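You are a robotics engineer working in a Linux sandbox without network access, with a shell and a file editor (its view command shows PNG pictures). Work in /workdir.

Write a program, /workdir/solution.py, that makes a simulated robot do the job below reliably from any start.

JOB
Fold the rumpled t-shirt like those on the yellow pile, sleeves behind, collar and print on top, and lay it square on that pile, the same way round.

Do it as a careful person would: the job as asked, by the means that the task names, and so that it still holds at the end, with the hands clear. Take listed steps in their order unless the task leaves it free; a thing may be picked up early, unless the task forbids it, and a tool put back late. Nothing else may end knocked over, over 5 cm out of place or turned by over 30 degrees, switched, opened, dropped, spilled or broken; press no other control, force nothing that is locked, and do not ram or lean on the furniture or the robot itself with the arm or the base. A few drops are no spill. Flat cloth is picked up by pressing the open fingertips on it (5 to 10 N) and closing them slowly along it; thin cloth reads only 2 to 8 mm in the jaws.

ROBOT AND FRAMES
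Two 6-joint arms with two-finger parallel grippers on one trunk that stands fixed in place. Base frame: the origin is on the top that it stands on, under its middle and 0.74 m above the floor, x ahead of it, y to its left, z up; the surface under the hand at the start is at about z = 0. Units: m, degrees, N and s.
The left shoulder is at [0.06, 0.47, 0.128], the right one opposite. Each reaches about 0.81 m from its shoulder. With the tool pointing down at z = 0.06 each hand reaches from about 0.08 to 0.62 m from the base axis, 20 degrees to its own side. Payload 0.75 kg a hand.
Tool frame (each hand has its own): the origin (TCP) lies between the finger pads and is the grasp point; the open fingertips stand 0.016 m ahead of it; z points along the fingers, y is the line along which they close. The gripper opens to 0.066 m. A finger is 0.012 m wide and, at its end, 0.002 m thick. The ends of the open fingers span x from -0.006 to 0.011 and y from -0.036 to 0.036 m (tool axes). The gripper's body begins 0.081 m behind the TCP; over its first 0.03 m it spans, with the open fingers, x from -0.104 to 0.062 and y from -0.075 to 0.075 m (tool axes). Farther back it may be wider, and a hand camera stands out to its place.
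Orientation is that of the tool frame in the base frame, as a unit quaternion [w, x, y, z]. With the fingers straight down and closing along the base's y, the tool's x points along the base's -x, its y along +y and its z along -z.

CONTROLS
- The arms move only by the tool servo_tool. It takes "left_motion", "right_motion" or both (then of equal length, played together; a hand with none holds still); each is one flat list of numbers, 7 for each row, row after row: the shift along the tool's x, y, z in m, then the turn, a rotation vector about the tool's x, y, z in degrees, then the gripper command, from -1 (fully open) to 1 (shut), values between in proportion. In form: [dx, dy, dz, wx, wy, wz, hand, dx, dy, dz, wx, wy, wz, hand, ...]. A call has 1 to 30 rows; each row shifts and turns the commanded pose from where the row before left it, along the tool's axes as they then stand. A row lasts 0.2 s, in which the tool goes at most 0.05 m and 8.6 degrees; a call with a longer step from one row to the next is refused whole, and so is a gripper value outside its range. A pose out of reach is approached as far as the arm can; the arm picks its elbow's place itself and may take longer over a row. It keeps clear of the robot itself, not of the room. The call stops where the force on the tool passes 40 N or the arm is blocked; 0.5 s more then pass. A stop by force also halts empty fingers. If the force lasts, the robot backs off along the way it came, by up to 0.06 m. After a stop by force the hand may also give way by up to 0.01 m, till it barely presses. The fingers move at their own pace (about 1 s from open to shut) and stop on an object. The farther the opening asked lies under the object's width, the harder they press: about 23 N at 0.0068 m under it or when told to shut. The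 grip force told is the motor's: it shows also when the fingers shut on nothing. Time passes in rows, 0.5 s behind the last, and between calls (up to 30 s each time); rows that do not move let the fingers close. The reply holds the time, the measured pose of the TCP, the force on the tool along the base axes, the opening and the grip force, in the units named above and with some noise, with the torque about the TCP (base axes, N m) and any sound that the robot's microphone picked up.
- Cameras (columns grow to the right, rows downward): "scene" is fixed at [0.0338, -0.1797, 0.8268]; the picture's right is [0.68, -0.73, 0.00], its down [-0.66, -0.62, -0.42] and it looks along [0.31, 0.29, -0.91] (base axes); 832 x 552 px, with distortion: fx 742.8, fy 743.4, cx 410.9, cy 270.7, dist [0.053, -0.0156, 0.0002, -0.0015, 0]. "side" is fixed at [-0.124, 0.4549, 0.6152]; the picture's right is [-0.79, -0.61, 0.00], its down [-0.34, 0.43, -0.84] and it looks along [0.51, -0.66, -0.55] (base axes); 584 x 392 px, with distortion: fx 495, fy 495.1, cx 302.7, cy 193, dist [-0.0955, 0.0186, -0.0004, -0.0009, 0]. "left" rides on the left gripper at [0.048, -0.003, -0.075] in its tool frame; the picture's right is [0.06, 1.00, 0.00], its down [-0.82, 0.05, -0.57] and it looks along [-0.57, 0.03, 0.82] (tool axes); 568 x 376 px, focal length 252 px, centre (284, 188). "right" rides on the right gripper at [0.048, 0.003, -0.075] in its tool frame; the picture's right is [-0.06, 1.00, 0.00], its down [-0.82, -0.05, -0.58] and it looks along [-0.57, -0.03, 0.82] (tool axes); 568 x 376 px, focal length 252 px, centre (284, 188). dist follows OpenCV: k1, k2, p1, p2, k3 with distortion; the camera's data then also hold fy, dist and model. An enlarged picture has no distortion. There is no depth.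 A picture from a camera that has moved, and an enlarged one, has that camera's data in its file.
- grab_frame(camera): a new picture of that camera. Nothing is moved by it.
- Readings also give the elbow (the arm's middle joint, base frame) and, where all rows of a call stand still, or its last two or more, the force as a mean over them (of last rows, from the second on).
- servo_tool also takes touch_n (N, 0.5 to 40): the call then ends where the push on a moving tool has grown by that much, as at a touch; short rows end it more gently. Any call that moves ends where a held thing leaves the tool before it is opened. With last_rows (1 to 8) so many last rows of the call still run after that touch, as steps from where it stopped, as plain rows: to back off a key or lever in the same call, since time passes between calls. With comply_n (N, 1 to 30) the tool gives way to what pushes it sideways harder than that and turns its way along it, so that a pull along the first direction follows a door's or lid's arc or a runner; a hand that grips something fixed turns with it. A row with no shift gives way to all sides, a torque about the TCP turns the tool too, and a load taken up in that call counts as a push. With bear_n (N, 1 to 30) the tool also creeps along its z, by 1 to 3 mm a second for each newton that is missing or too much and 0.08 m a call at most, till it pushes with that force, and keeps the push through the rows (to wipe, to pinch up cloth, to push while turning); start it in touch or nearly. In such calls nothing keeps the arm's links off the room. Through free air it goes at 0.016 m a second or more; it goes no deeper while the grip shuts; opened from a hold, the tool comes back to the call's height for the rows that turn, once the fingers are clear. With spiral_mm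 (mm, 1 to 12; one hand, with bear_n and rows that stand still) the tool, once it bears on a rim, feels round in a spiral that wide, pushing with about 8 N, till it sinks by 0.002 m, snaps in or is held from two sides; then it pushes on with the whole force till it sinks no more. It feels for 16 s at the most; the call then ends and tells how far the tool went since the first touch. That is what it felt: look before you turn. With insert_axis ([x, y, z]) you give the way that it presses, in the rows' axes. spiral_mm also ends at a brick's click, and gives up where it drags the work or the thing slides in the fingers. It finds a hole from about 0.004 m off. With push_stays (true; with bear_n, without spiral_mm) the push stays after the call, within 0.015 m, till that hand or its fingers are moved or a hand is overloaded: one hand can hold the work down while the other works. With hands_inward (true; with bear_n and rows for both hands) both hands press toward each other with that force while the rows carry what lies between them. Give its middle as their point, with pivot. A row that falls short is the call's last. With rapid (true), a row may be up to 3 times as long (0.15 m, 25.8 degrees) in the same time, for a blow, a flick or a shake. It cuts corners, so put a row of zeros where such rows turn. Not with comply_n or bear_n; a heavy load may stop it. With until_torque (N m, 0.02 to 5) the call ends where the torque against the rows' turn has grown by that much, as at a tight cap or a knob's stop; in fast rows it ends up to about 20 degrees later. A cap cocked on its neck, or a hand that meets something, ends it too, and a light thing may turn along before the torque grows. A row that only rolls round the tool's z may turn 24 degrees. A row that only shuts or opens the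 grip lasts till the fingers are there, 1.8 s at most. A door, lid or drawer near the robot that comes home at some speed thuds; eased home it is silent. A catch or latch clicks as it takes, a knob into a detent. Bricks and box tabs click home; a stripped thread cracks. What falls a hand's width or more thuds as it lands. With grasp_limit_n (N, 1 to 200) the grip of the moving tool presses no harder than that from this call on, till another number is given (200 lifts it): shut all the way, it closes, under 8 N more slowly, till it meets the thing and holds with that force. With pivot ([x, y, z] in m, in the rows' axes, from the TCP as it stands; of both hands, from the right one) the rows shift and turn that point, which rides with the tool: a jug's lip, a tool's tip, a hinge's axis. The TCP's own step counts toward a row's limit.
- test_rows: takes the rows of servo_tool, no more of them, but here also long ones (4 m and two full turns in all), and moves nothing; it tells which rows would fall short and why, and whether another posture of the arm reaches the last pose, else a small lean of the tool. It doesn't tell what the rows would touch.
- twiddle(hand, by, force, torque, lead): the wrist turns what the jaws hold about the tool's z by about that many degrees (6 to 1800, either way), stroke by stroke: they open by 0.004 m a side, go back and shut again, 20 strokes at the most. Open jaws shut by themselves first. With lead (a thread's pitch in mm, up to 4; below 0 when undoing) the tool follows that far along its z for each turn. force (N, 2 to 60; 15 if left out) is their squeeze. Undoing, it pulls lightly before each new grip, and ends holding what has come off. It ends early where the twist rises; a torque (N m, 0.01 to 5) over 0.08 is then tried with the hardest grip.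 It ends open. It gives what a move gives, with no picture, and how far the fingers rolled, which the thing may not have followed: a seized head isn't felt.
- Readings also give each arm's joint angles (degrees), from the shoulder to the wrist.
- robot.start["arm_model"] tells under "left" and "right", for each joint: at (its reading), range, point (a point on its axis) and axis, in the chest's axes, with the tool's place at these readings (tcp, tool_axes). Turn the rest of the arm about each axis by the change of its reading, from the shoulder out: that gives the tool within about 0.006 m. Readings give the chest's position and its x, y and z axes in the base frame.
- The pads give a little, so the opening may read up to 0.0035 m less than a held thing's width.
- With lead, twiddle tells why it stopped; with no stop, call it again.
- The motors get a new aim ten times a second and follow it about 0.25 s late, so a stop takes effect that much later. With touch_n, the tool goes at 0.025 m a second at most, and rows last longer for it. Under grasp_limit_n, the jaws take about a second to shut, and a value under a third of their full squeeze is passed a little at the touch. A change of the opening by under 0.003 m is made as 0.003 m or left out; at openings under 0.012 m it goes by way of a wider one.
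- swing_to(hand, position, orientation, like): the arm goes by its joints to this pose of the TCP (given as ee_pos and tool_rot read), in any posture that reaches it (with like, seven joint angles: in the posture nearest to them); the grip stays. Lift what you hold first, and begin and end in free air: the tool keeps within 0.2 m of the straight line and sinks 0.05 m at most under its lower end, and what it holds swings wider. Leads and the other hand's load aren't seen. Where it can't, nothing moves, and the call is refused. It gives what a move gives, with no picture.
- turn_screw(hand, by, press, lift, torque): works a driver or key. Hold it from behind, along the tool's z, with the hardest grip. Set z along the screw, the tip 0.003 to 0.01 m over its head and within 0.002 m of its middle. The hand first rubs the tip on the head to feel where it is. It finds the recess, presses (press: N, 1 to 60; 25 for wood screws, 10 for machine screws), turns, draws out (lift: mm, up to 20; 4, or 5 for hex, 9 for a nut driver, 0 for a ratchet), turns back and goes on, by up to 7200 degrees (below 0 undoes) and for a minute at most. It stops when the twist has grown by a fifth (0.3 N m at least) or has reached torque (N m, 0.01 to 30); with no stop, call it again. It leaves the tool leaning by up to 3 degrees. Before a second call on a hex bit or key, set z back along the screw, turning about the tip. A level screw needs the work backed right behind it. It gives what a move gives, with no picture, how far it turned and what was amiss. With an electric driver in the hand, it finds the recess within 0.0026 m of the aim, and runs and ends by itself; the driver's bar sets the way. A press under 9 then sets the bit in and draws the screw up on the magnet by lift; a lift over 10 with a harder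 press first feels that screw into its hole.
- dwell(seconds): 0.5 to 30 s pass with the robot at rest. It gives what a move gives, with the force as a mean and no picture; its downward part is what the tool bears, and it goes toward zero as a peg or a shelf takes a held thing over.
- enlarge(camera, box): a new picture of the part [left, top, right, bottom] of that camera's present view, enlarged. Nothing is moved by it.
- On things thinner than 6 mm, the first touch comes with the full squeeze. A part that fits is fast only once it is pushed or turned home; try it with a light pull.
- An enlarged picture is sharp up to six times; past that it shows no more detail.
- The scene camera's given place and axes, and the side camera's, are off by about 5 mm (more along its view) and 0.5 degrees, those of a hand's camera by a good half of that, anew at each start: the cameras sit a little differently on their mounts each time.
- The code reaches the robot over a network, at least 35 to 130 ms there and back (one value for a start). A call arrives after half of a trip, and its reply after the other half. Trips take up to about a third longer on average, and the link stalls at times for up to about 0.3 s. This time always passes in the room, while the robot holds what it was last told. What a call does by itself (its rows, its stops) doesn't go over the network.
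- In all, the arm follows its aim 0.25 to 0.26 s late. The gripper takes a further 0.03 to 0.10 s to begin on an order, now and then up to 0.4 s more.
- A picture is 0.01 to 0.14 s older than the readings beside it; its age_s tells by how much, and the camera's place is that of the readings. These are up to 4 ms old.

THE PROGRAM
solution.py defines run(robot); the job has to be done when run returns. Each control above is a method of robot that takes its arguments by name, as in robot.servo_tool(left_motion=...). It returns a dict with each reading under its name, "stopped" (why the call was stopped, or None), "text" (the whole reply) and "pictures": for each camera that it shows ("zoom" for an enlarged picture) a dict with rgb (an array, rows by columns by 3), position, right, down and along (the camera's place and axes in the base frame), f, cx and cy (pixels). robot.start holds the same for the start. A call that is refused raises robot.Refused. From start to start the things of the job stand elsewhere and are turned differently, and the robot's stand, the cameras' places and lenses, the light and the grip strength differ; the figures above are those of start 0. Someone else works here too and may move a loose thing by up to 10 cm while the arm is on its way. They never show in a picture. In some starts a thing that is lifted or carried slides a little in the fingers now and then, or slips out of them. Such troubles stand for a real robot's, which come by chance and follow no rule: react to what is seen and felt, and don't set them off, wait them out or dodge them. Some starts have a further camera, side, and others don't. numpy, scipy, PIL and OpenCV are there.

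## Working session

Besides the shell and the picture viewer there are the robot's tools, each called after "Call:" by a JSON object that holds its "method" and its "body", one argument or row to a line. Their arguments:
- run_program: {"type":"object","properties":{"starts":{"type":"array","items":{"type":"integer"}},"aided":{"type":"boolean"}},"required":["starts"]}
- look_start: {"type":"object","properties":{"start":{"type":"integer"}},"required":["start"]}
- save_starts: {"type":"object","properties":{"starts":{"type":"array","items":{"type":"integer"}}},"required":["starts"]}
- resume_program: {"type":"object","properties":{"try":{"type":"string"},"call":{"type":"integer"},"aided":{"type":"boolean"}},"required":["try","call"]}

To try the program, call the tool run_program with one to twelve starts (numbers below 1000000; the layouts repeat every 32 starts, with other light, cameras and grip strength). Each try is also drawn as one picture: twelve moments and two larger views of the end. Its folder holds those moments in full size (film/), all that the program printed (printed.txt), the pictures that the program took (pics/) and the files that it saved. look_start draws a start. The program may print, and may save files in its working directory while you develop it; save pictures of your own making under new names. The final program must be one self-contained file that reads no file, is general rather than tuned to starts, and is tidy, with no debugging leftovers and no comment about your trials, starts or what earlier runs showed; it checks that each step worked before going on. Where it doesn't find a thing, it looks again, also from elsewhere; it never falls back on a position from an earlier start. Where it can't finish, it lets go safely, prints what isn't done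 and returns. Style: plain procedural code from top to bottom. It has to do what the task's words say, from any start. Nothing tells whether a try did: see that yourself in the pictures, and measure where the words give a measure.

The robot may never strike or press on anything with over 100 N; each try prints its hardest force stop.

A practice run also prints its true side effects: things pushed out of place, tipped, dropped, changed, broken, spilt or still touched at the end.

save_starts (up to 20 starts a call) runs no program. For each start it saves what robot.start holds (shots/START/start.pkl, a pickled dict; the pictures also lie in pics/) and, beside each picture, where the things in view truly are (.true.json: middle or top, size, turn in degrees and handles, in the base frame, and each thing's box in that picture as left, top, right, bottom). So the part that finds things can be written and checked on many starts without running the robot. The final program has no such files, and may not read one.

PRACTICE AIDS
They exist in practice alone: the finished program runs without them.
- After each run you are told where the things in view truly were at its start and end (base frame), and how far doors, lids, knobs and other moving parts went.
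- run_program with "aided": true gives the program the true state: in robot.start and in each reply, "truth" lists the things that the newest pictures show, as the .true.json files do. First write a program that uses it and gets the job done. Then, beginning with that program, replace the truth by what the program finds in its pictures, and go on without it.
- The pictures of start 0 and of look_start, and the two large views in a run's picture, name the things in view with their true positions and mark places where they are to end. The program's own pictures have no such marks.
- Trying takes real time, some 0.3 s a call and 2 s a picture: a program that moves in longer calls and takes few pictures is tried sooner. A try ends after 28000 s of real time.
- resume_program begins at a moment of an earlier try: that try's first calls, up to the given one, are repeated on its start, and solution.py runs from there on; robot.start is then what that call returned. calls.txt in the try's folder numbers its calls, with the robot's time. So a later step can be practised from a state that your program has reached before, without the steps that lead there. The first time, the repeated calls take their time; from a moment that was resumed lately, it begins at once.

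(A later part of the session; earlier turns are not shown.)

View /workdir/v/a.png

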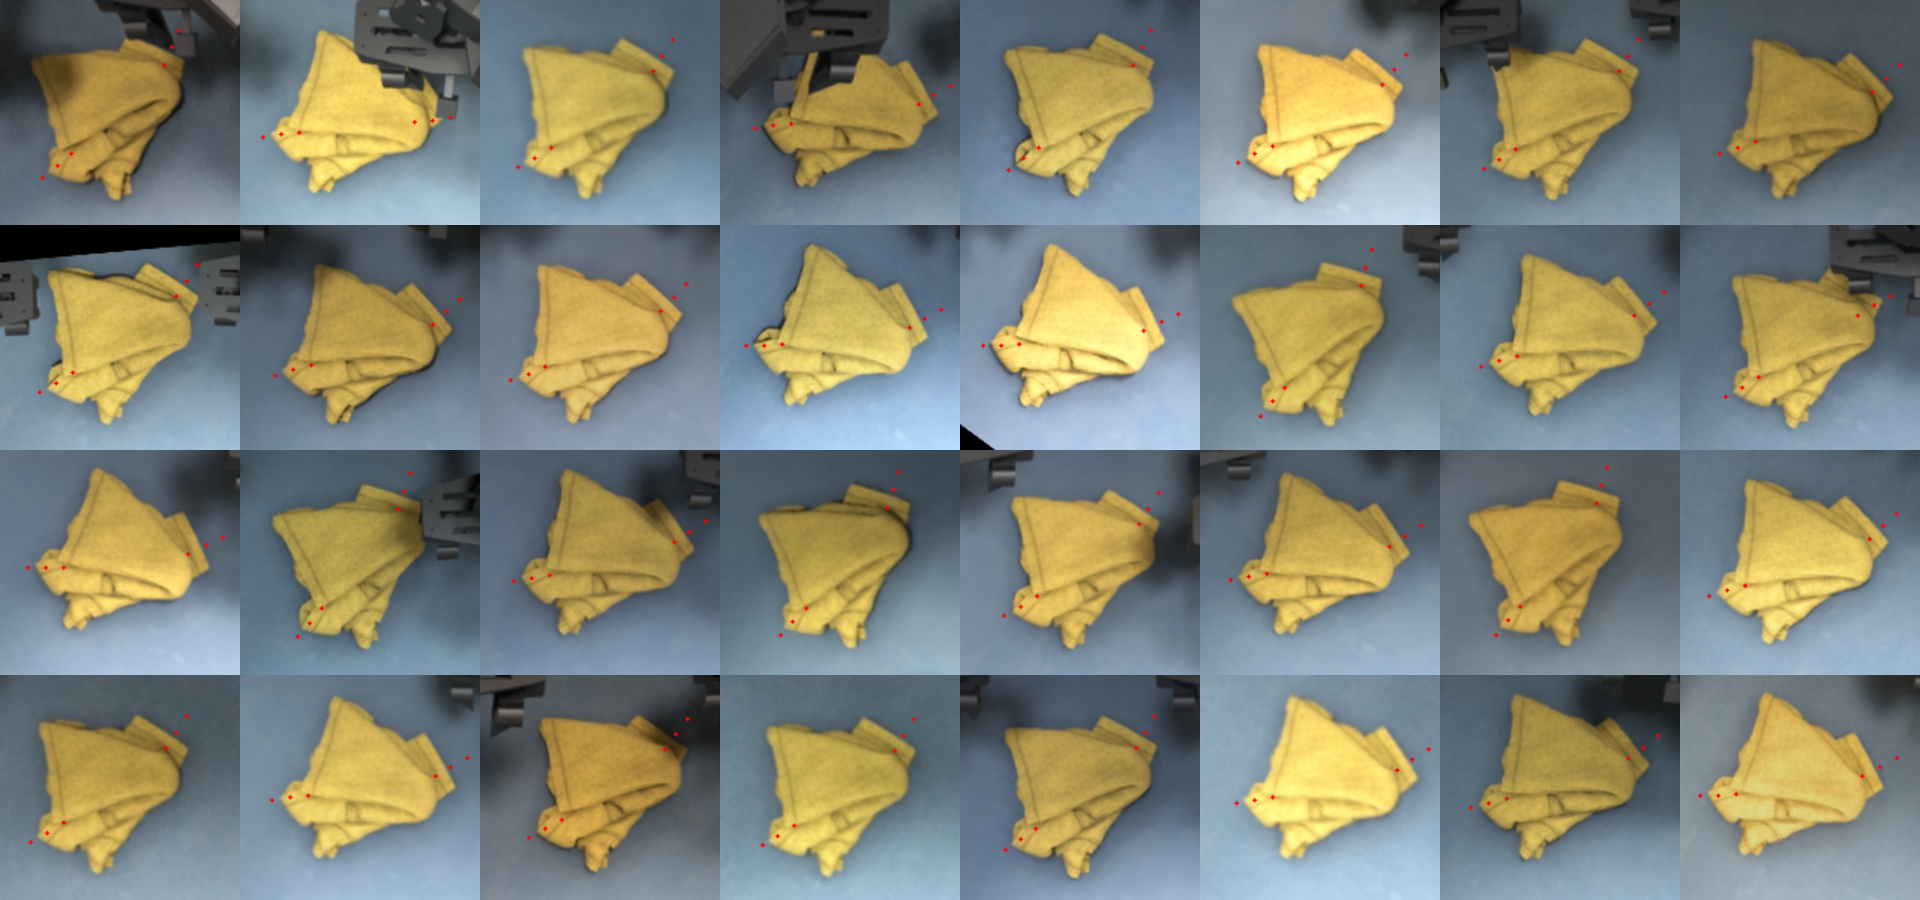

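Call:
{"method": "run_program", "body": {
  "starts": [1,3,7,8,14,22,27,30,34,45],
  "aided": true
}}

```text
start 1: the program ran to its end; ended at 79 s after 52 calls; force stops 0; side effects: none; picture: runs/022_start1/film.png
truly, at the start (base frame, m): yellow t-shirt middle [0.313, 0.096, 0.023], its own corners (two of the hem, then the upper outer ends) [[0.404, 0.09, 0.002], [0.353, 0.166, 0.015], [0.285, 0.197, 0.011], [0.318, -0.011, 0.001]], the middle of its top edge [0.22, 0.159, 0.015], 24% lying open; folded yellow t-shirt middle [0.303, -0.315, 0.051], turned -90.0 degrees; folded yellow t-shirt middle [0.303, -0.321, 0.03], turned -89.0 degrees; folded white t-shirt middle [0.323, 0.507, 0.071], turned -91.0 degrees; folded yellow t-shirt middle [0.308, -0.316, 0.01], turned -91.0 degrees; folded white t-shirt middle [0.324, 0.504, 0.05], turned -90.0 degrees; folded white t-shirt middle [0.322, 0.499, 0.03], turned -89.0 degrees; folded white t-shirt middle [0.328, 0.505, 0.01], turned -91.0 degrees
truly, at the end (base frame, m): yellow t-shirt middle [0.24, 0.103, 0.011], its own corners (two of the hem, then the upper outer ends) [[0.279, 0.273, 0.002], [0.397, 0.088, 0.01], [0.244, -0.135, 0.009], [0.234, 0.279, 0.027]], the middle of its top edge [0.183, 0.055, 0.017], 49% lying open; folded white t-shirt middle [0.323, 0.507, 0.071], turned -91.0 degrees; folded white t-shirt middle [0.324, 0.504, 0.05], turned -90.0 degrees; folded yellow t-shirt middle [0.303, -0.315, 0.051], turned -90.0 degrees; folded white t-shirt middle [0.322, 0.499, 0.03], turned -89.0 degrees; folded yellow t-shirt middle [0.303, -0.321, 0.03], turned -89.0 degrees; folded white t-shirt middle [0.328, 0.505, 0.01], turned -91.0 degrees; folded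 yellow t-shirt middle [0.308, -0.316, 0.01], turned -91.0 degrees; caddy cross wall middle [0.455, -0.713, 0.037], turned 0.0 degrees; marker plate middle [0.335, -0.74, 0.008], turned -90.0 degrees; caddy cross wall middle [0.455, -0.751, 0.037], turned 0.0 degrees; pink memo block middle [0.245, -0.78, 0.039], turned -90.0 degrees; cross wall holder middle [0.455, -0.77, 0.008], turned -90.0 degrees

start 3: the program ran to its end; ended at 81 s after 49 calls; force stops 0; side effects: none; picture: runs/022_start3/film.png
truly, at the start (base frame, m): yellow t-shirt middle [0.351, 0.094, 0.023], its own corners (two of the hem, then the upper outer ends) [[0.442, 0.082, 0.002], [0.396, 0.161, 0.015], [0.329, 0.196, 0.011], [0.35, -0.014, 0.001]], the middle of its top edge [0.262, 0.162, 0.015], 24% lying open; folded yellow t-shirt middle [0.303, -0.315, 0.051], turned -90.0 degrees; folded yellow t-shirt middle [0.303, -0.321, 0.03], turned -89.0 degrees; folded yellow t-shirt middle [0.308, -0.316, 0.01], turned -91.0 degrees; folded white t-shirt middle [0.323, 0.507, 0.071], turned -91.0 degrees; folded white t-shirt middle [0.324, 0.504, 0.05], turned -90.0 degrees; folded white t-shirt middle [0.322, 0.499, 0.03], turned -89.0 degrees; folded white t-shirt middle [0.328, 0.505, 0.01], turned -91.0 degrees
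truly, at the end (base frame, m): yellow t-shirt middle [0.302, 0.068, 0.004], its own corners (two of the hem, then the upper outer ends) [[0.475, 0.247, 0.002], [0.515, -0.048, 0.007], [0.242, -0.154, 0.008], [0.195, 0.268, 0.012]], the middle of its top edge [0.147, 0.043, 0.002], 92% lying open; folded white t-shirt middle [0.323, 0.507, 0.071], turned -91.0 degrees; folded white t-shirt middle [0.324, 0.504, 0.05], turned -90.0 degrees; folded yellow t-shirt middle [0.303, -0.315, 0.051], turned -90.0 degrees; folded white t-shirt middle [0.322, 0.499, 0.03], turned -89.0 degrees; folded yellow t-shirt middle [0.303, -0.321, 0.03], turned -89.0 degrees; folded white t-shirt middle [0.328, 0.505, 0.01], turned -91.0 degrees; folded yellow t-shirt middle [0.308, -0.316, 0.01], turned -91.0 degrees; caddy cross wall middle [0.455, -0.713, 0.037], turned 0.0 degrees; marker plate middle [0.335, -0.74, 0.008], turned -90.0 degrees; caddy cross wall middle [0.455, -0.751, 0.037], turned 0.0 degrees; cross wall holder middle [0.455, -0.77, 0.008], turned -90.0 degrees

start 7: the program ran to its end; ended at 82 s after 48 calls; force stops 0; side effects: none; picture: runs/022_start7/film.png
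truly, at the start (base frame, m): yellow t-shirt middle [0.313, 0.035, 0.023], its own corners (two of the hem, then the upper outer ends) [[0.403, 0.046, 0.002], [0.339, 0.111, 0.015], [0.266, 0.128, 0.011], [0.338, -0.07, 0.001]], the middle of its top edge [0.21, 0.079, 0.015], 24% lying open; folded white t-shirt middle [0.273, 0.507, 0.071], turned -91.0 degrees; folded yellow t-shirt middle [0.253, -0.315, 0.051], turned -90.0 degrees; folded white t-shirt middle [0.274, 0.504, 0.05], turned -90.0 degrees; folded yellow t-shirt middle [0.253, -0.321, 0.03], turned -89.0 degrees; folded white t-shirt middle [0.272, 0.499, 0.03], turned -89.0 degrees; folded yellow t-shirt middle [0.258, -0.316, 0.01], turned -91.0 degrees; caddy cross wall middle [0.405, -0.713, 0.037], turned 0.0 degrees; folded white t-shirt middle [0.278, 0.505, 0.01], turned -91.0 degrees; caddy cross wall middle [0.405, -0.751, 0.037], turned 0.0 degrees; marker plate middle [0.285, -0.74, 0.008], turned -90.0 degrees; cross wall holder middle [0.405, -0.77, 0.008], turned -90.0 degrees; pink memo block middle [0.195, -0.78, 0.039], turned -90.0 degrees
truly, at the end (base frame, m): yellow t-shirt middle [0.228, 0.158, 0.015], its own corners (two of the hem, then the upper outer ends) [[0.264, 0.294, 0.005], [0.374, 0.141, 0.006], [0.255, -0.071, 0.013], [0.211, 0.332, 0.013]], the middle of its top edge [0.189, 0.12, 0.002], 38% lying open; folded white t-shirt middle [0.273, 0.507, 0.071], turned -91.0 degrees; folded white t-shirt middle [0.274, 0.504, 0.05], turned -90.0 degrees; folded yellow t-shirt middle [0.253, -0.315, 0.051], turned -90.0 degrees; folded white t-shirt middle [0.272, 0.499, 0.03], turned -89.0 degrees; folded yellow t-shirt middle [0.253, -0.321, 0.03], turned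 -89.0 degrees; folded white t-shirt middle [0.278, 0.505, 0.01], turned -91.0 degrees; folded yellow t-shirt middle [0.258, -0.316, 0.01], turned -91.0 degrees; caddy cross wall middle [0.405, -0.713, 0.037], turned 0.0 degrees; caddy cross wall middle [0.405, -0.751, 0.037], turned 0.0 degrees; marker plate middle [0.285, -0.74, 0.008], turned -90.0 degrees; cross wall holder middle [0.405, -0.77, 0.008], turned -90.0 degrees; pink memo block middle [0.195, -0.78, 0.039], turned -90.0 degrees

start 8: the program crashed; ended at 118 s after 83 calls; force stops 0; side effects: gift tee is still touched; picture: runs/022_start8/film.png
truly, at the start (base frame, m): yellow t-shirt middle [0.334, 0.12, 0.023], its own corners (two of the hem, then the upper outer ends) [[0.42, 0.151, 0.002], [0.343, 0.2, 0.015], [0.268, 0.201, 0.011], [0.382, 0.024, 0.001]], the middle of its top edge [0.224, 0.14, 0.015], 24% lying open; folded yellow t-shirt middle [0.303, -0.315, 0.051], turned -90.0 degrees; folded white t-shirt middle [0.323, 0.507, 0.071], turned -91.0 degrees; folded white t-shirt middle [0.324, 0.504, 0.05], turned -90.0 degrees; folded yellow t-shirt middle [0.303, -0.321, 0.03], turned -89.0 degrees; folded white t-shirt middle [0.322, 0.499, 0.03], turned -89.0 degrees; folded yellow t-shirt middle [0.308, -0.316, 0.01], turned -91.0 degrees; folded white t-shirt middle [0.328, 0.505, 0.01], turned -91.0 degrees
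truly, at the end (base frame, m): yellow t-shirt middle [0.337, 0.23, 0.013], its own corners (two of the hem, then the upper outer ends) [[0.415, 0.332, 0.002], [0.441, 0.141, 0.001], [0.213, 0.099, 0.014], [0.378, 0.379, 0.009]], the middle of its top edge [0.363, 0.174, 0.027], 43% lying open; folded white t-shirt middle [0.322, 0.499, 0.03], turned -89.0 degrees; folded white t-shirt middle [0.328, 0.505, 0.01], turned -91.0 degrees; folded white t-shirt middle [0.324, 0.504, 0.05], turned -90.0 degrees; folded white t-shirt middle [0.323, 0.507, 0.071], turned -91.0 degrees; folded yellow t-shirt middle [0.308, -0.316, 0.01], turned -91.0 degrees; folded yellow t-shirt middle [0.303, -0.315, 0.051], turned -90.0 degrees
Traceback (most recent call last):
  File "solution.py", line 618, in run
    turn_collar_out(bot)
    ~~~~~~~~~~~~~~~^^^^^
  File "solution.py", line 600, in turn_collar_out
    raise Setback("the shoulders could not be pinched")
<run_path>.Setback: the shoulders could not be pinched

start 14: the program ran to its end; ended at 100 s after 55 calls; force stops 0; side effects: none; picture: runs/022_start14/film.png
truly, at the start (base frame, m): yellow t-shirt middle [0.321, 0.13, 0.023], its own corners (two of the hem, then the upper outer ends) [[0.412, 0.133, 0.002], [0.353, 0.204, 0.015], [0.282, 0.227, 0.011], [0.336, 0.024, 0.001]], the middle of its top edge [0.221, 0.183, 0.015], 24% lying open; folded white t-shirt middle [0.323, 0.507, 0.071], turned -91.0 degrees; folded white t-shirt middle [0.324, 0.504, 0.05], turned -90.0 degrees; folded white t-shirt middle [0.322, 0.499, 0.03], turned -89.0 degrees; folded white t-shirt middle [0.328, 0.505, 0.01], turned -91.0 degrees; folded yellow t-shirt middle [0.303, -0.315, 0.051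], turned -90.0 degrees; folded yellow t-shirt middle [0.303, -0.321, 0.03], turned -89.0 degrees; folded yellow t-shirt middle [0.308, -0.316, 0.01], turned -91.0 degrees
truly, at the end (base frame, m): yellow t-shirt middle [0.216, 0.047, 0.013], its own corners (two of the hem, then the upper outer ends) [[0.252, 0.22, 0.006], [0.378, 0.049, 0.011], [0.26, -0.171, 0.011], [0.177, 0.22, 0.013]], the middle of its top edge [0.169, -0.014, 0.016], 46% lying open; folded white t-shirt middle [0.323, 0.507, 0.071], turned -91.0 degrees; folded white t-shirt middle [0.324, 0.504, 0.05], turned -90.0 degrees; folded yellow t-shirt middle [0.303, -0.315, 0.051], turned -90.0 degrees; folded white t-shirt middle [0.322, 0.499, 0.03], turned -89.0 degrees; folded yellow t-shirt middle [0.303, -0.321, 0.03], turned -89.0 degrees; folded white t-shirt middle [0.328, 0.505, 0.01], turned -91.0 degrees; folded yellow t-shirt middle [0.308, -0.316, 0.01], turned -91.0 degrees; caddy cross wall middle [0.455, -0.713, 0.037], turned 0.0 degrees; marker plate middle [0.335, -0.74, 0.008], turned -90.0 degrees; caddy cross wall middle [0.455, -0.751, 0.037], turned 0.0 degrees; cross wall holder middle [0.455, -0.77, 0.008], turned -90.0 degrees

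start 22: the program ran to its end; ended at 72 s after 40 calls; force stops 0; side effects: none; picture: runs/022_start22/film.png
truly, at the start (base frame, m): yellow t-shirt middle [0.291, 0.158, 0.023], its own corners (two of the hem, then the upper outer ends) [[0.364, 0.212, 0.002], [0.276, 0.238, 0.015], [0.204, 0.217, 0.011], [0.364, 0.079, 0.001]], the middle of its top edge [0.179, 0.146, 0.015], 24% lying open; caddy cross wall middle [0.405, -0.663, 0.037], turned 0.0 degrees; caddy cross wall middle [0.405, -0.701, 0.037], turned 0.0 degrees; folded yellow t-shirt middle [0.253, -0.265, 0.051], turned -90.0 degrees; folded yellow t-shirt middle [0.253, -0.271, 0.03], turned -89.0 degrees; folded yellow t-shirt middle [0.258, -0.266, 0.01], turned -91.0 degrees; marker plate middle [0.285, -0.69, 0.008], turned -90.0 degrees; cross wall holder middle [0.405, -0.72, 0.008], turned -90.0 degrees; folded white t-shirt middle [0.273, 0.557, 0.071], turned -91.0 degrees; folded white t-shirt middle [0.274, 0.554, 0.05], turned -90.0 degrees; folded white t-shirt middle [0.272, 0.549, 0.03], turned -89.0 degrees; folded white t-shirt middle [0.278, 0.555, 0.01], turned -91.0 degrees
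truly, at the end (base frame, m): yellow t-shirt middle [0.309, 0.084, 0.004], its own corners (two of the hem, then the upper outer ends) [[0.482, 0.26, 0.002], [0.517, -0.024, 0.007], [0.251, -0.14, 0.014], [0.204, 0.281, 0.003]], the middle of its top edge [0.161, 0.06, 0.003], 91% lying open; folded white t-shirt middle [0.273, 0.557, 0.071], turned -91.0 degrees; folded white t-shirt middle [0.274, 0.554, 0.05], turned -90.0 degrees; folded yellow t-shirt middle [0.253, -0.265, 0.051], turned -90.0 degrees; folded white t-shirt middle [0.272, 0.549, 0.03], turned -89.0 degrees; folded yellow t-shirt middle [0.253, -0.271, 0.03], turned -89.0 degrees; folded white t-shirt middle [0.278, 0.555, 0.01], turned -91.0 degrees; folded yellow t-shirt middle [0.258, -0.266, 0.01], turned -91.0 degrees; caddy cross wall middle [0.405, -0.663, 0.037], turned 0.0 degrees; caddy cross wall middle [0.405, -0.701, 0.037], turned 0.0 degrees; marker plate middle [0.285, -0.69, 0.008], turned -90.0 degrees; cross wall holder middle [0.405, -0.72, 0.008], turned -90.0 degrees

start 27: the program ran to its end; ended at 72 s after 49 calls; force stops 0; side effects: none; picture: runs/022_start27/film.png
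truly, at the start (base frame, m): yellow t-shirt middle [0.272, 0.073, 0.023], its own corners (two of the hem, then the upper outer ends) [[0.358, 0.105, 0.002], [0.28, 0.153, 0.015], [0.206, 0.153, 0.011], [0.321, -0.023, 0.001]], the middle of its top edge [0.161, 0.092, 0.015], 24% lying open; caddy cross wall middle [0.405, -0.663, 0.037], turned 0.0 degrees; caddy cross wall middle [0.405, -0.701, 0.037], turned 0.0 degrees; folded yellow t-shirt middle [0.253, -0.265, 0.051], turned -90.0 degrees; folded yellow t-shirt middle [0.253, -0.271, 0.03], turned -89.0 degrees; folded yellow t-shirt middle [0.258, -0.266, 0.01], turned -91.0 degrees; marker plate middle [0.285, -0.69, 0.008], turned -90.0 degrees; cross wall holder middle [0.405, -0.72, 0.008], turned -90.0 degrees; pink memo block middle [0.195, -0.73, 0.039], turned -90.0 degrees; folded white t-shirt middle [0.273, 0.557, 0.071], turned -91.0 degrees; folded white t-shirt middle [0.274, 0.554, 0.05], turned -90.0 degrees; folded white t-shirt middle [0.272, 0.549, 0.03], turned -89.0 degrees; folded white t-shirt middle [0.278, 0.555, 0.01], turned -91.0 degrees
truly, at the end (base frame, m): yellow t-shirt middle [0.227, 0.161, 0.012], its own corners (two of the hem, then the upper outer ends) [[0.268, 0.314, 0.002], [0.394, 0.152, 0.01], [0.233, -0.069, 0.012], [0.201, 0.338, 0.018]], the middle of its top edge [0.157, 0.123, 0.008], 50% lying open; folded white t-shirt middle [0.273, 0.557, 0.071], turned -91.0 degrees; folded white t-shirt middle [0.274, 0.554, 0.05], turned -90.0 degrees; folded yellow t-shirt middle [0.253, -0.265, 0.051], turned -90.0 degrees; folded white t-shirt middle [0.272, 0.549, 0.03], turned -89.0 degrees; folded yellow t-shirt middle [0.253, -0.271, 0.03], turned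 -89.0 degrees; folded white t-shirt middle [0.278, 0.555, 0.01], turned -91.0 degrees; folded yellow t-shirt middle [0.258, -0.266, 0.01], turned -91.0 degrees; caddy cross wall middle [0.405, -0.663, 0.037], turned 0.0 degrees; caddy cross wall middle [0.405, -0.701, 0.037], turned 0.0 degrees; marker plate middle [0.285, -0.69, 0.008], turned -90.0 degrees; cross wall holder middle [0.405, -0.72, 0.008], turned -90.0 degrees

start 30: the program crashed; ended at 80 s after 48 calls; force stops 0; side effects: gift tee is still touched; picture: runs/022_start30/film.png
truly, at the start (base frame, m): yellow t-shirt middle [0.333, 0.052, 0.023], its own corners (two of the hem, then the upper outer ends) [[0.423, 0.056, 0.002], [0.365, 0.126, 0.015], [0.293, 0.149, 0.011], [0.349, -0.054, 0.001]], the middle of its top edge [0.233, 0.104, 0.015], 24% lying open; folded yellow t-shirt middle [0.303, -0.315, 0.051], turned -90.0 degrees; folded yellow t-shirt middle [0.303, -0.321, 0.03], turned -89.0 degrees; folded white t-shirt middle [0.323, 0.507, 0.071], turned -91.0 degrees; folded yellow t-shirt middle [0.308, -0.316, 0.01], turned -91.0 degrees; folded white t-shirt middle [0.324, 0.504, 0.05], turned -90.0 degrees; folded white t-shirt middle [0.322, 0.499, 0.03], turned -89.0 degrees; folded white t-shirt middle [0.328, 0.505, 0.01], turned -91.0 degrees
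truly, at the end (base frame, m): yellow t-shirt middle [0.263, 0.084, 0.012], its own corners (two of the hem, then the upper outer ends) [[0.259, 0.274, 0.005], [0.43, 0.042, 0.002], [0.325, -0.118, 0.018], [0.227, 0.263, 0.005]], the middle of its top edge [0.224, 0.047, 0.024], 47% lying open; folded yellow t-shirt middle [0.303, -0.315, 0.051], turned -90.0 degrees; folded yellow t-shirt middle [0.308, -0.316, 0.01], turned -91.0 degrees; folded yellow t-shirt middle [0.303, -0.321, 0.03], turned -89.0 degrees; folded white t-shirt middle [0.322, 0.499, 0.03], turned -89.0 degrees; folded white t-shirt middle [0.324, 0.504, 0.05], turned -90.0 degrees; folded white t-shirt middle [0.328, 0.505, 0.01], turned -91.0 degrees; folded white t-shirt middle [0.323, 0.507, 0.071], turned -91.0 degrees
Traceback (most recent call last):
  File "solution.py", line 618, in run
    turn_collar_out(bot)
    ~~~~~~~~~~~~~~~^^^^^
  File "solution.py", line 602, in turn_collar_out
    carry(bot, *arc(bot, ends, 0.075), stride=0.025)
    ~~~~~^^^^^^^^^^^^^^^^^^^^^^^^^^^^^^^^^^^^^^^^^^^
  File "solution.py", line 188, in carry
    raise Setback(f"the cloth slipped out of the {hand} hand")
<run_path>.Setback: the cloth slipped out of the right hand

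start 34: the program ran to its end; ended at 86 s after 51 calls; force stops 0; side effects: none; picture: runs/022_start34/film.png
truly, at the start (base frame, m): yellow t-shirt middle [0.337, 0.16, 0.023], its own corners (two of the hem, then the upper outer ends) [[0.422, 0.192, 0.002], [0.345, 0.241, 0.015], [0.27, 0.24, 0.011], [0.386, 0.065, 0.001]], the middle of its top edge [0.226, 0.179, 0.015], 24% lying open; folded white t-shirt middle [0.323, 0.557, 0.071], turned -91.0 degrees; folded white t-shirt middle [0.323, 0.554, 0.05], turned -90.0 degrees; folded white t-shirt middle [0.322, 0.549, 0.03], turned -89.0 degrees; folded white t-shirt middle [0.327, 0.556, 0.01], turned -91.0 degrees; folded yellow t-shirt middle [0.303, -0.265, 0.051], turned -90.0 degrees; folded yellow t-shirt middle [0.303, -0.271, 0.03], turned -89.0 degrees; folded yellow t-shirt middle [0.308, -0.265, 0.01], turned -91.0 degrees
truly, at the end (base frame, m): yellow t-shirt middle [0.26, 0.147, 0.01], its own corners (two of the hem, then the upper outer ends) [[0.335, 0.259, 0.005], [0.423, 0.157, 0.006], [0.24, -0.087, 0.007], [0.203, 0.334, 0.012]], the middle of its top edge [0.169, 0.12, 0.002], 60% lying open; folded white t-shirt middle [0.323, 0.557, 0.071], turned -91.0 degrees; folded white t-shirt middle [0.323, 0.554, 0.05], turned -90.0 degrees; folded yellow t-shirt middle [0.303, -0.265, 0.051], turned -90.0 degrees; folded white t-shirt middle [0.322, 0.549, 0.03], turned -89.0 degrees; folded yellow t-shirt middle [0.303, -0.271, 0.03], turned -89.0 degrees; folded white t-shirt middle [0.327, 0.556, 0.01], turned -91.0 degrees; folded yellow t-shirt middle [0.308, -0.265, 0.01], turned -91.0 degrees; caddy cross wall middle [0.455, -0.663, 0.037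], turned 0.0 degrees; marker plate middle [0.335, -0.69, 0.008], turned -90.0 degrees; caddy cross wall middle [0.455, -0.701, 0.037], turned 0.0 degrees; cross wall holder middle [0.455, -0.72, 0.008], turned -90.0 degrees

start 45: the program crashed; ended at 94 s after 57 calls; force stops 0; side effects: gift tee is still touched; picture: runs/022_start45/film.png
truly, at the start (base frame, m): yellow t-shirt middle [0.321, 0.117, 0.023], its own corners (two of the hem, then the upper outer ends) [[0.394, 0.172, 0.002], [0.306, 0.197, 0.015], [0.234, 0.175, 0.011], [0.394, 0.039, 0.001]], the middle of its top edge [0.209, 0.105, 0.015], 24% lying open; folded yellow t-shirt middle [0.303, -0.315, 0.051], turned -90.0 degrees; folded yellow t-shirt middle [0.303, -0.321, 0.03], turned -89.0 degrees; folded yellow t-shirt middle [0.308, -0.315, 0.01], turned -91.0 degrees; folded white t-shirt middle [0.323, 0.507, 0.071], turned -91.0 degrees; folded white t-shirt middle [0.323, 0.504, 0.05], turned -90.0 degrees; folded white t-shirt middle [0.322, 0.499, 0.03], turned -89.0 degrees; folded white t-shirt middle [0.327, 0.506, 0.01], turned -91.0 degrees
truly, at the end (base frame, m): yellow t-shirt middle [0.324, 0.051, 0.008], its own corners (two of the hem, then the upper outer ends) [[0.481, 0.191, 0.002], [0.469, -0.096, 0.002], [0.275, -0.152, 0.001], [0.272, 0.256, 0.009]], the middle of its top edge [0.35, 0.041, 0.006], 61% lying open; folded yellow t-shirt middle [0.308, -0.315, 0.01], turned -91.0 degrees; folded yellow t-shirt middle [0.303, -0.315, 0.051], turned -90.0 degrees; folded yellow t-shirt middle [0.303, -0.321, 0.03], turned -89.0 degrees; folded white t-shirt middle [0.322, 0.499, 0.03], turned -89.0 degrees; folded white t-shirt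 middle [0.327, 0.506, 0.01], turned -91.0 degrees; folded white t-shirt middle [0.323, 0.504, 0.05], turned -90.0 degrees; folded white t-shirt middle [0.323, 0.507, 0.071], turned -91.0 degrees
Traceback (most recent call last):
  File "solution.py", line 618, in run
    turn_collar_out(bot)
    ~~~~~~~~~~~~~~~^^^^^
  File "solution.py", line 600, in turn_collar_out
    raise Setback("the shoulders could not be pinched")
<run_path>.Setback: the shoulders could not be pinched
```

```bash
cd /workdir; cat > sheet.py <<'EOF'
#!/usr/bin/env python3
# sheet.py run regex height [starts...] : one row of dev images per start
import sys,glob,re,cv2,numpy as np
run,pat,H=sys.argv[1],sys.argv[2],int(sys.argv[3])
if run=='last': run=sorted(glob.glob('runs/*'))[-1].split('/')[1][:3]
ds=sorted(glob.glob(f'runs/{run}_*'),key=lambda d:int(d.split('start')[1]))
if sys.argv[4:]: ds=[d for d in ds if d.split('start')[1] in sys.argv[4:]]
W=1900;rows=[];cur=[]
for d in ds:
    ims=[]
    for f in sorted(glob.glob(d+'/d*.png')):
        if not re.search(pat,f.split('/')[-1]): continue
        im=cv2.imread(f);im=cv2.resize(im,(int(im.shape[1]*H/im.shape[0]),H),interpolation=cv2.INTER_AREA if H<im.shape[0] else cv2.INTER_CUBIC)
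        cv2.putText(im,d.split('start')[1]+':'+f.split('/')[-1][1:-4],(2,12),0,.42,(255,255,255),1);ims.append(im)
    if cur and sum(i.shape[1] for i in cur+ims)>W: rows.append(cur);cur=[]
    for im in ims:
        if sum(i.shape[1] for i in cur)+im.shape[1]>W: rows.append(cur);cur=[]
        cur.append(im)
rows.append(cur);rows=[np.hstack(r) for r in rows if r];w=max(r.shape[1] for r in rows)
cv2.imwrite('v/a.png',np.vstack([np.pad(r,((0,2),(0,w-r.shape[1]),(0,0))) for r in rows]))
EOF
chmod +x sheet.py; ./sheet.py last . 150; cut -c1-230 runs/022_start1/log.txt
```

```text
#2 pile [0.3086, -0.315, 0.0] 2.6026 0.1870 0.1711 0.0000
#4 look t=3.5 err [0.0, 0.0, 0.0] own [[0.4040 0.0900 0.0020] [0.3530 0.1660 0.0150] [0.2850 0.1970 0.0110] [0.3180 -0.0110 0.0010]] neck [0.2200 0.1590 0.0150] 0.2400 0.0600
#6 match left [0.2816, 0.2001] shift [0.018, -0.012] score 0.9753
#7 match right [0.3344, -0.0167] shift [0.01, -0.002] score 0.9518
#11 pinch t=11.2 l: p=[0.2993, 0.185, 0.0178] miss=[-0.0003, -0.0031] Fz=12.1 gap=0.003; r: p=[0.3407, -0.0125, 0.0167] miss=[-0.0037, 0.0062] Fz=14.3 gap=0.0022;
#17 look t=24.0 err [0.0084, -0.0042, 0.0] own [[0.4940 0.1610 0.0020] [0.2330 0.1270 0.0010] [0.1230 -0.0110 0.0130] [0.5520 0.0440 0.0060]] neck [0.3220 0.0790 0.0020] 0.5600 0.0380
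#19 match left [0.543, 0.0352] shift [0.006, -0.012] score 0.8456
#20 match right [0.1294, -0.0018] shift [-0.002, 0.008] score 0.9158
#24 pinch t=31.9 l: p=[0.5469, 0.0169, 0.0244] miss=[-0.0021, -0.0063] Fz=8.2 gap=0.0037; r: p=[0.1322, 0.0095, 0.0167] miss=[0.0048, 0.0033] Fz=12.6 gap=0.0026;
#30 look t=44.5 err [0.0096, -0.0054, 0.0] own [[0.4890 0.2680 0.0020] [0.5220 -0.0190 0.0080] [0.3020 -0.1400 0.0130] [0.2720 0.2910 0.0030]] neck [0.3520 0.0800 0.0070] 0.6800 0.0320
#30 body {hem=[0.5128, 0.1172, 0.0] heading=8.1972 width=0.2897} crease -0.1199 0.2574
#32 match left [0.3503, 0.156] shift [0.006, -0.004] score 0.9837
#33 match right [0.3341, -0.0132] shift [-0.002, 0.008] score 0.9778
#34 flap t=49.4 l: p=[0.356, 0.1514, 0.03] e=[0.0019, -0.0031, 0.006] F=[1.6, -1.4, 6.3] gap=0.0303; r: p=[0.3321, -0.0049, 0.0337] e=[0.0019, 0.0018, 0.0097] F=[2.9, 3.2, 5.8] gap=0.03;
#35 pinch t=50.6 l: p=[0.3558, 0.1519, 0.0289] miss=[-0.0005, -0.0001] Fz=4.5 gap=0.0; r: p=[0.3318, -0.0055, 0.0313] miss=[-0.0003, -0.0003] Fz=3.9 gap=0.0;
#37 flap t=52.6 l: p=[0.3559, 0.1517, 0.027] e=[0.0018, -0.0028, 0.006] F=[1.1, -2.5, 4.8] gap=0.03; r: p=[0.3319, -0.0054, 0.0303] e=[0.0017, 0.0013, 0.0093] F=[2.7, 5.3, 6.3] gap=0.03;
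#38 pinch t=54.0 l: p=[0.3559, 0.1521, 0.0262] miss=[-0.0004, 0.0001] Fz=5.2 gap=0.0; r: p=[0.332, -0.0052, 0.0292] miss=[-0.0001, -0.0] Fz=5.2 gap=0.0;
#40 flap t=56.0 l: p=[0.3562, 0.152, 0.0233] e=[0.0021, -0.0025, 0.0053] F=[1.5, -2.7, 4.5] gap=0.03; r: p=[0.332, -0.0049, 0.0273] e=[0.0018, 0.0018, 0.0093] F=[3.3, 5.0, 6.0] gap=0.03;
#41 pinch t=57.2 l: p=[0.3558, 0.1524, 0.0212] miss=[-0.0005, 0.0004] Fz=1.3 gap=0.0; r: p=[0.3314, -0.0052, 0.0246] miss=[-0.0007, -0.0] Fz=4.3 gap=0.0022;
#43 flap t=59.1 l: p=[0.3559, 0.1523, 0.0204] e=[0.0018, -0.0022, 0.0054] F=[-0.1, -0.3, 5.6] gap=0.03; r: p=[0.3312, -0.0054, 0.0241] e=[0.001, 0.0013, 0.0061] F=[0.6, 0.9, 4.3] gap=0.0022;
#44 pinch t=64.7 l: p=[0.3558, 0.1527, 0.0186] miss=[-0.0005, 0.0007] Fz=3.5 gap=0.0;
#46 flap t=66.7 l: p=[0.3561, 0.1523, 0.0184] e=[0.002, -0.0022, 0.0064] F=[-1.0, 1.2, 7.4] gap=0.0296; r: p=[0.3311, -0.0056, 0.0234] e=[0.0009, 0.0011, 0.0054] F=[0.1, -0.7, 4.9] gap=0.0022;
#47 pinch t=68.5 l: p=[0.3565, 0.1519, 0.0181] miss=[0.0002, -0.0001] Fz=6.6 gap=0.0033;
#52 look t=78.4 err [0.0108, -0.0042, 0.0] own [[0.2790 0.2730 0.0020] [0.3970 0.0880 0.0100] [0.2440 -0.1350 0.0090] [0.2340 0.2790 0.0270]] neck [0.1830 0.0550 0.0170] 0.4900 0.0460
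```

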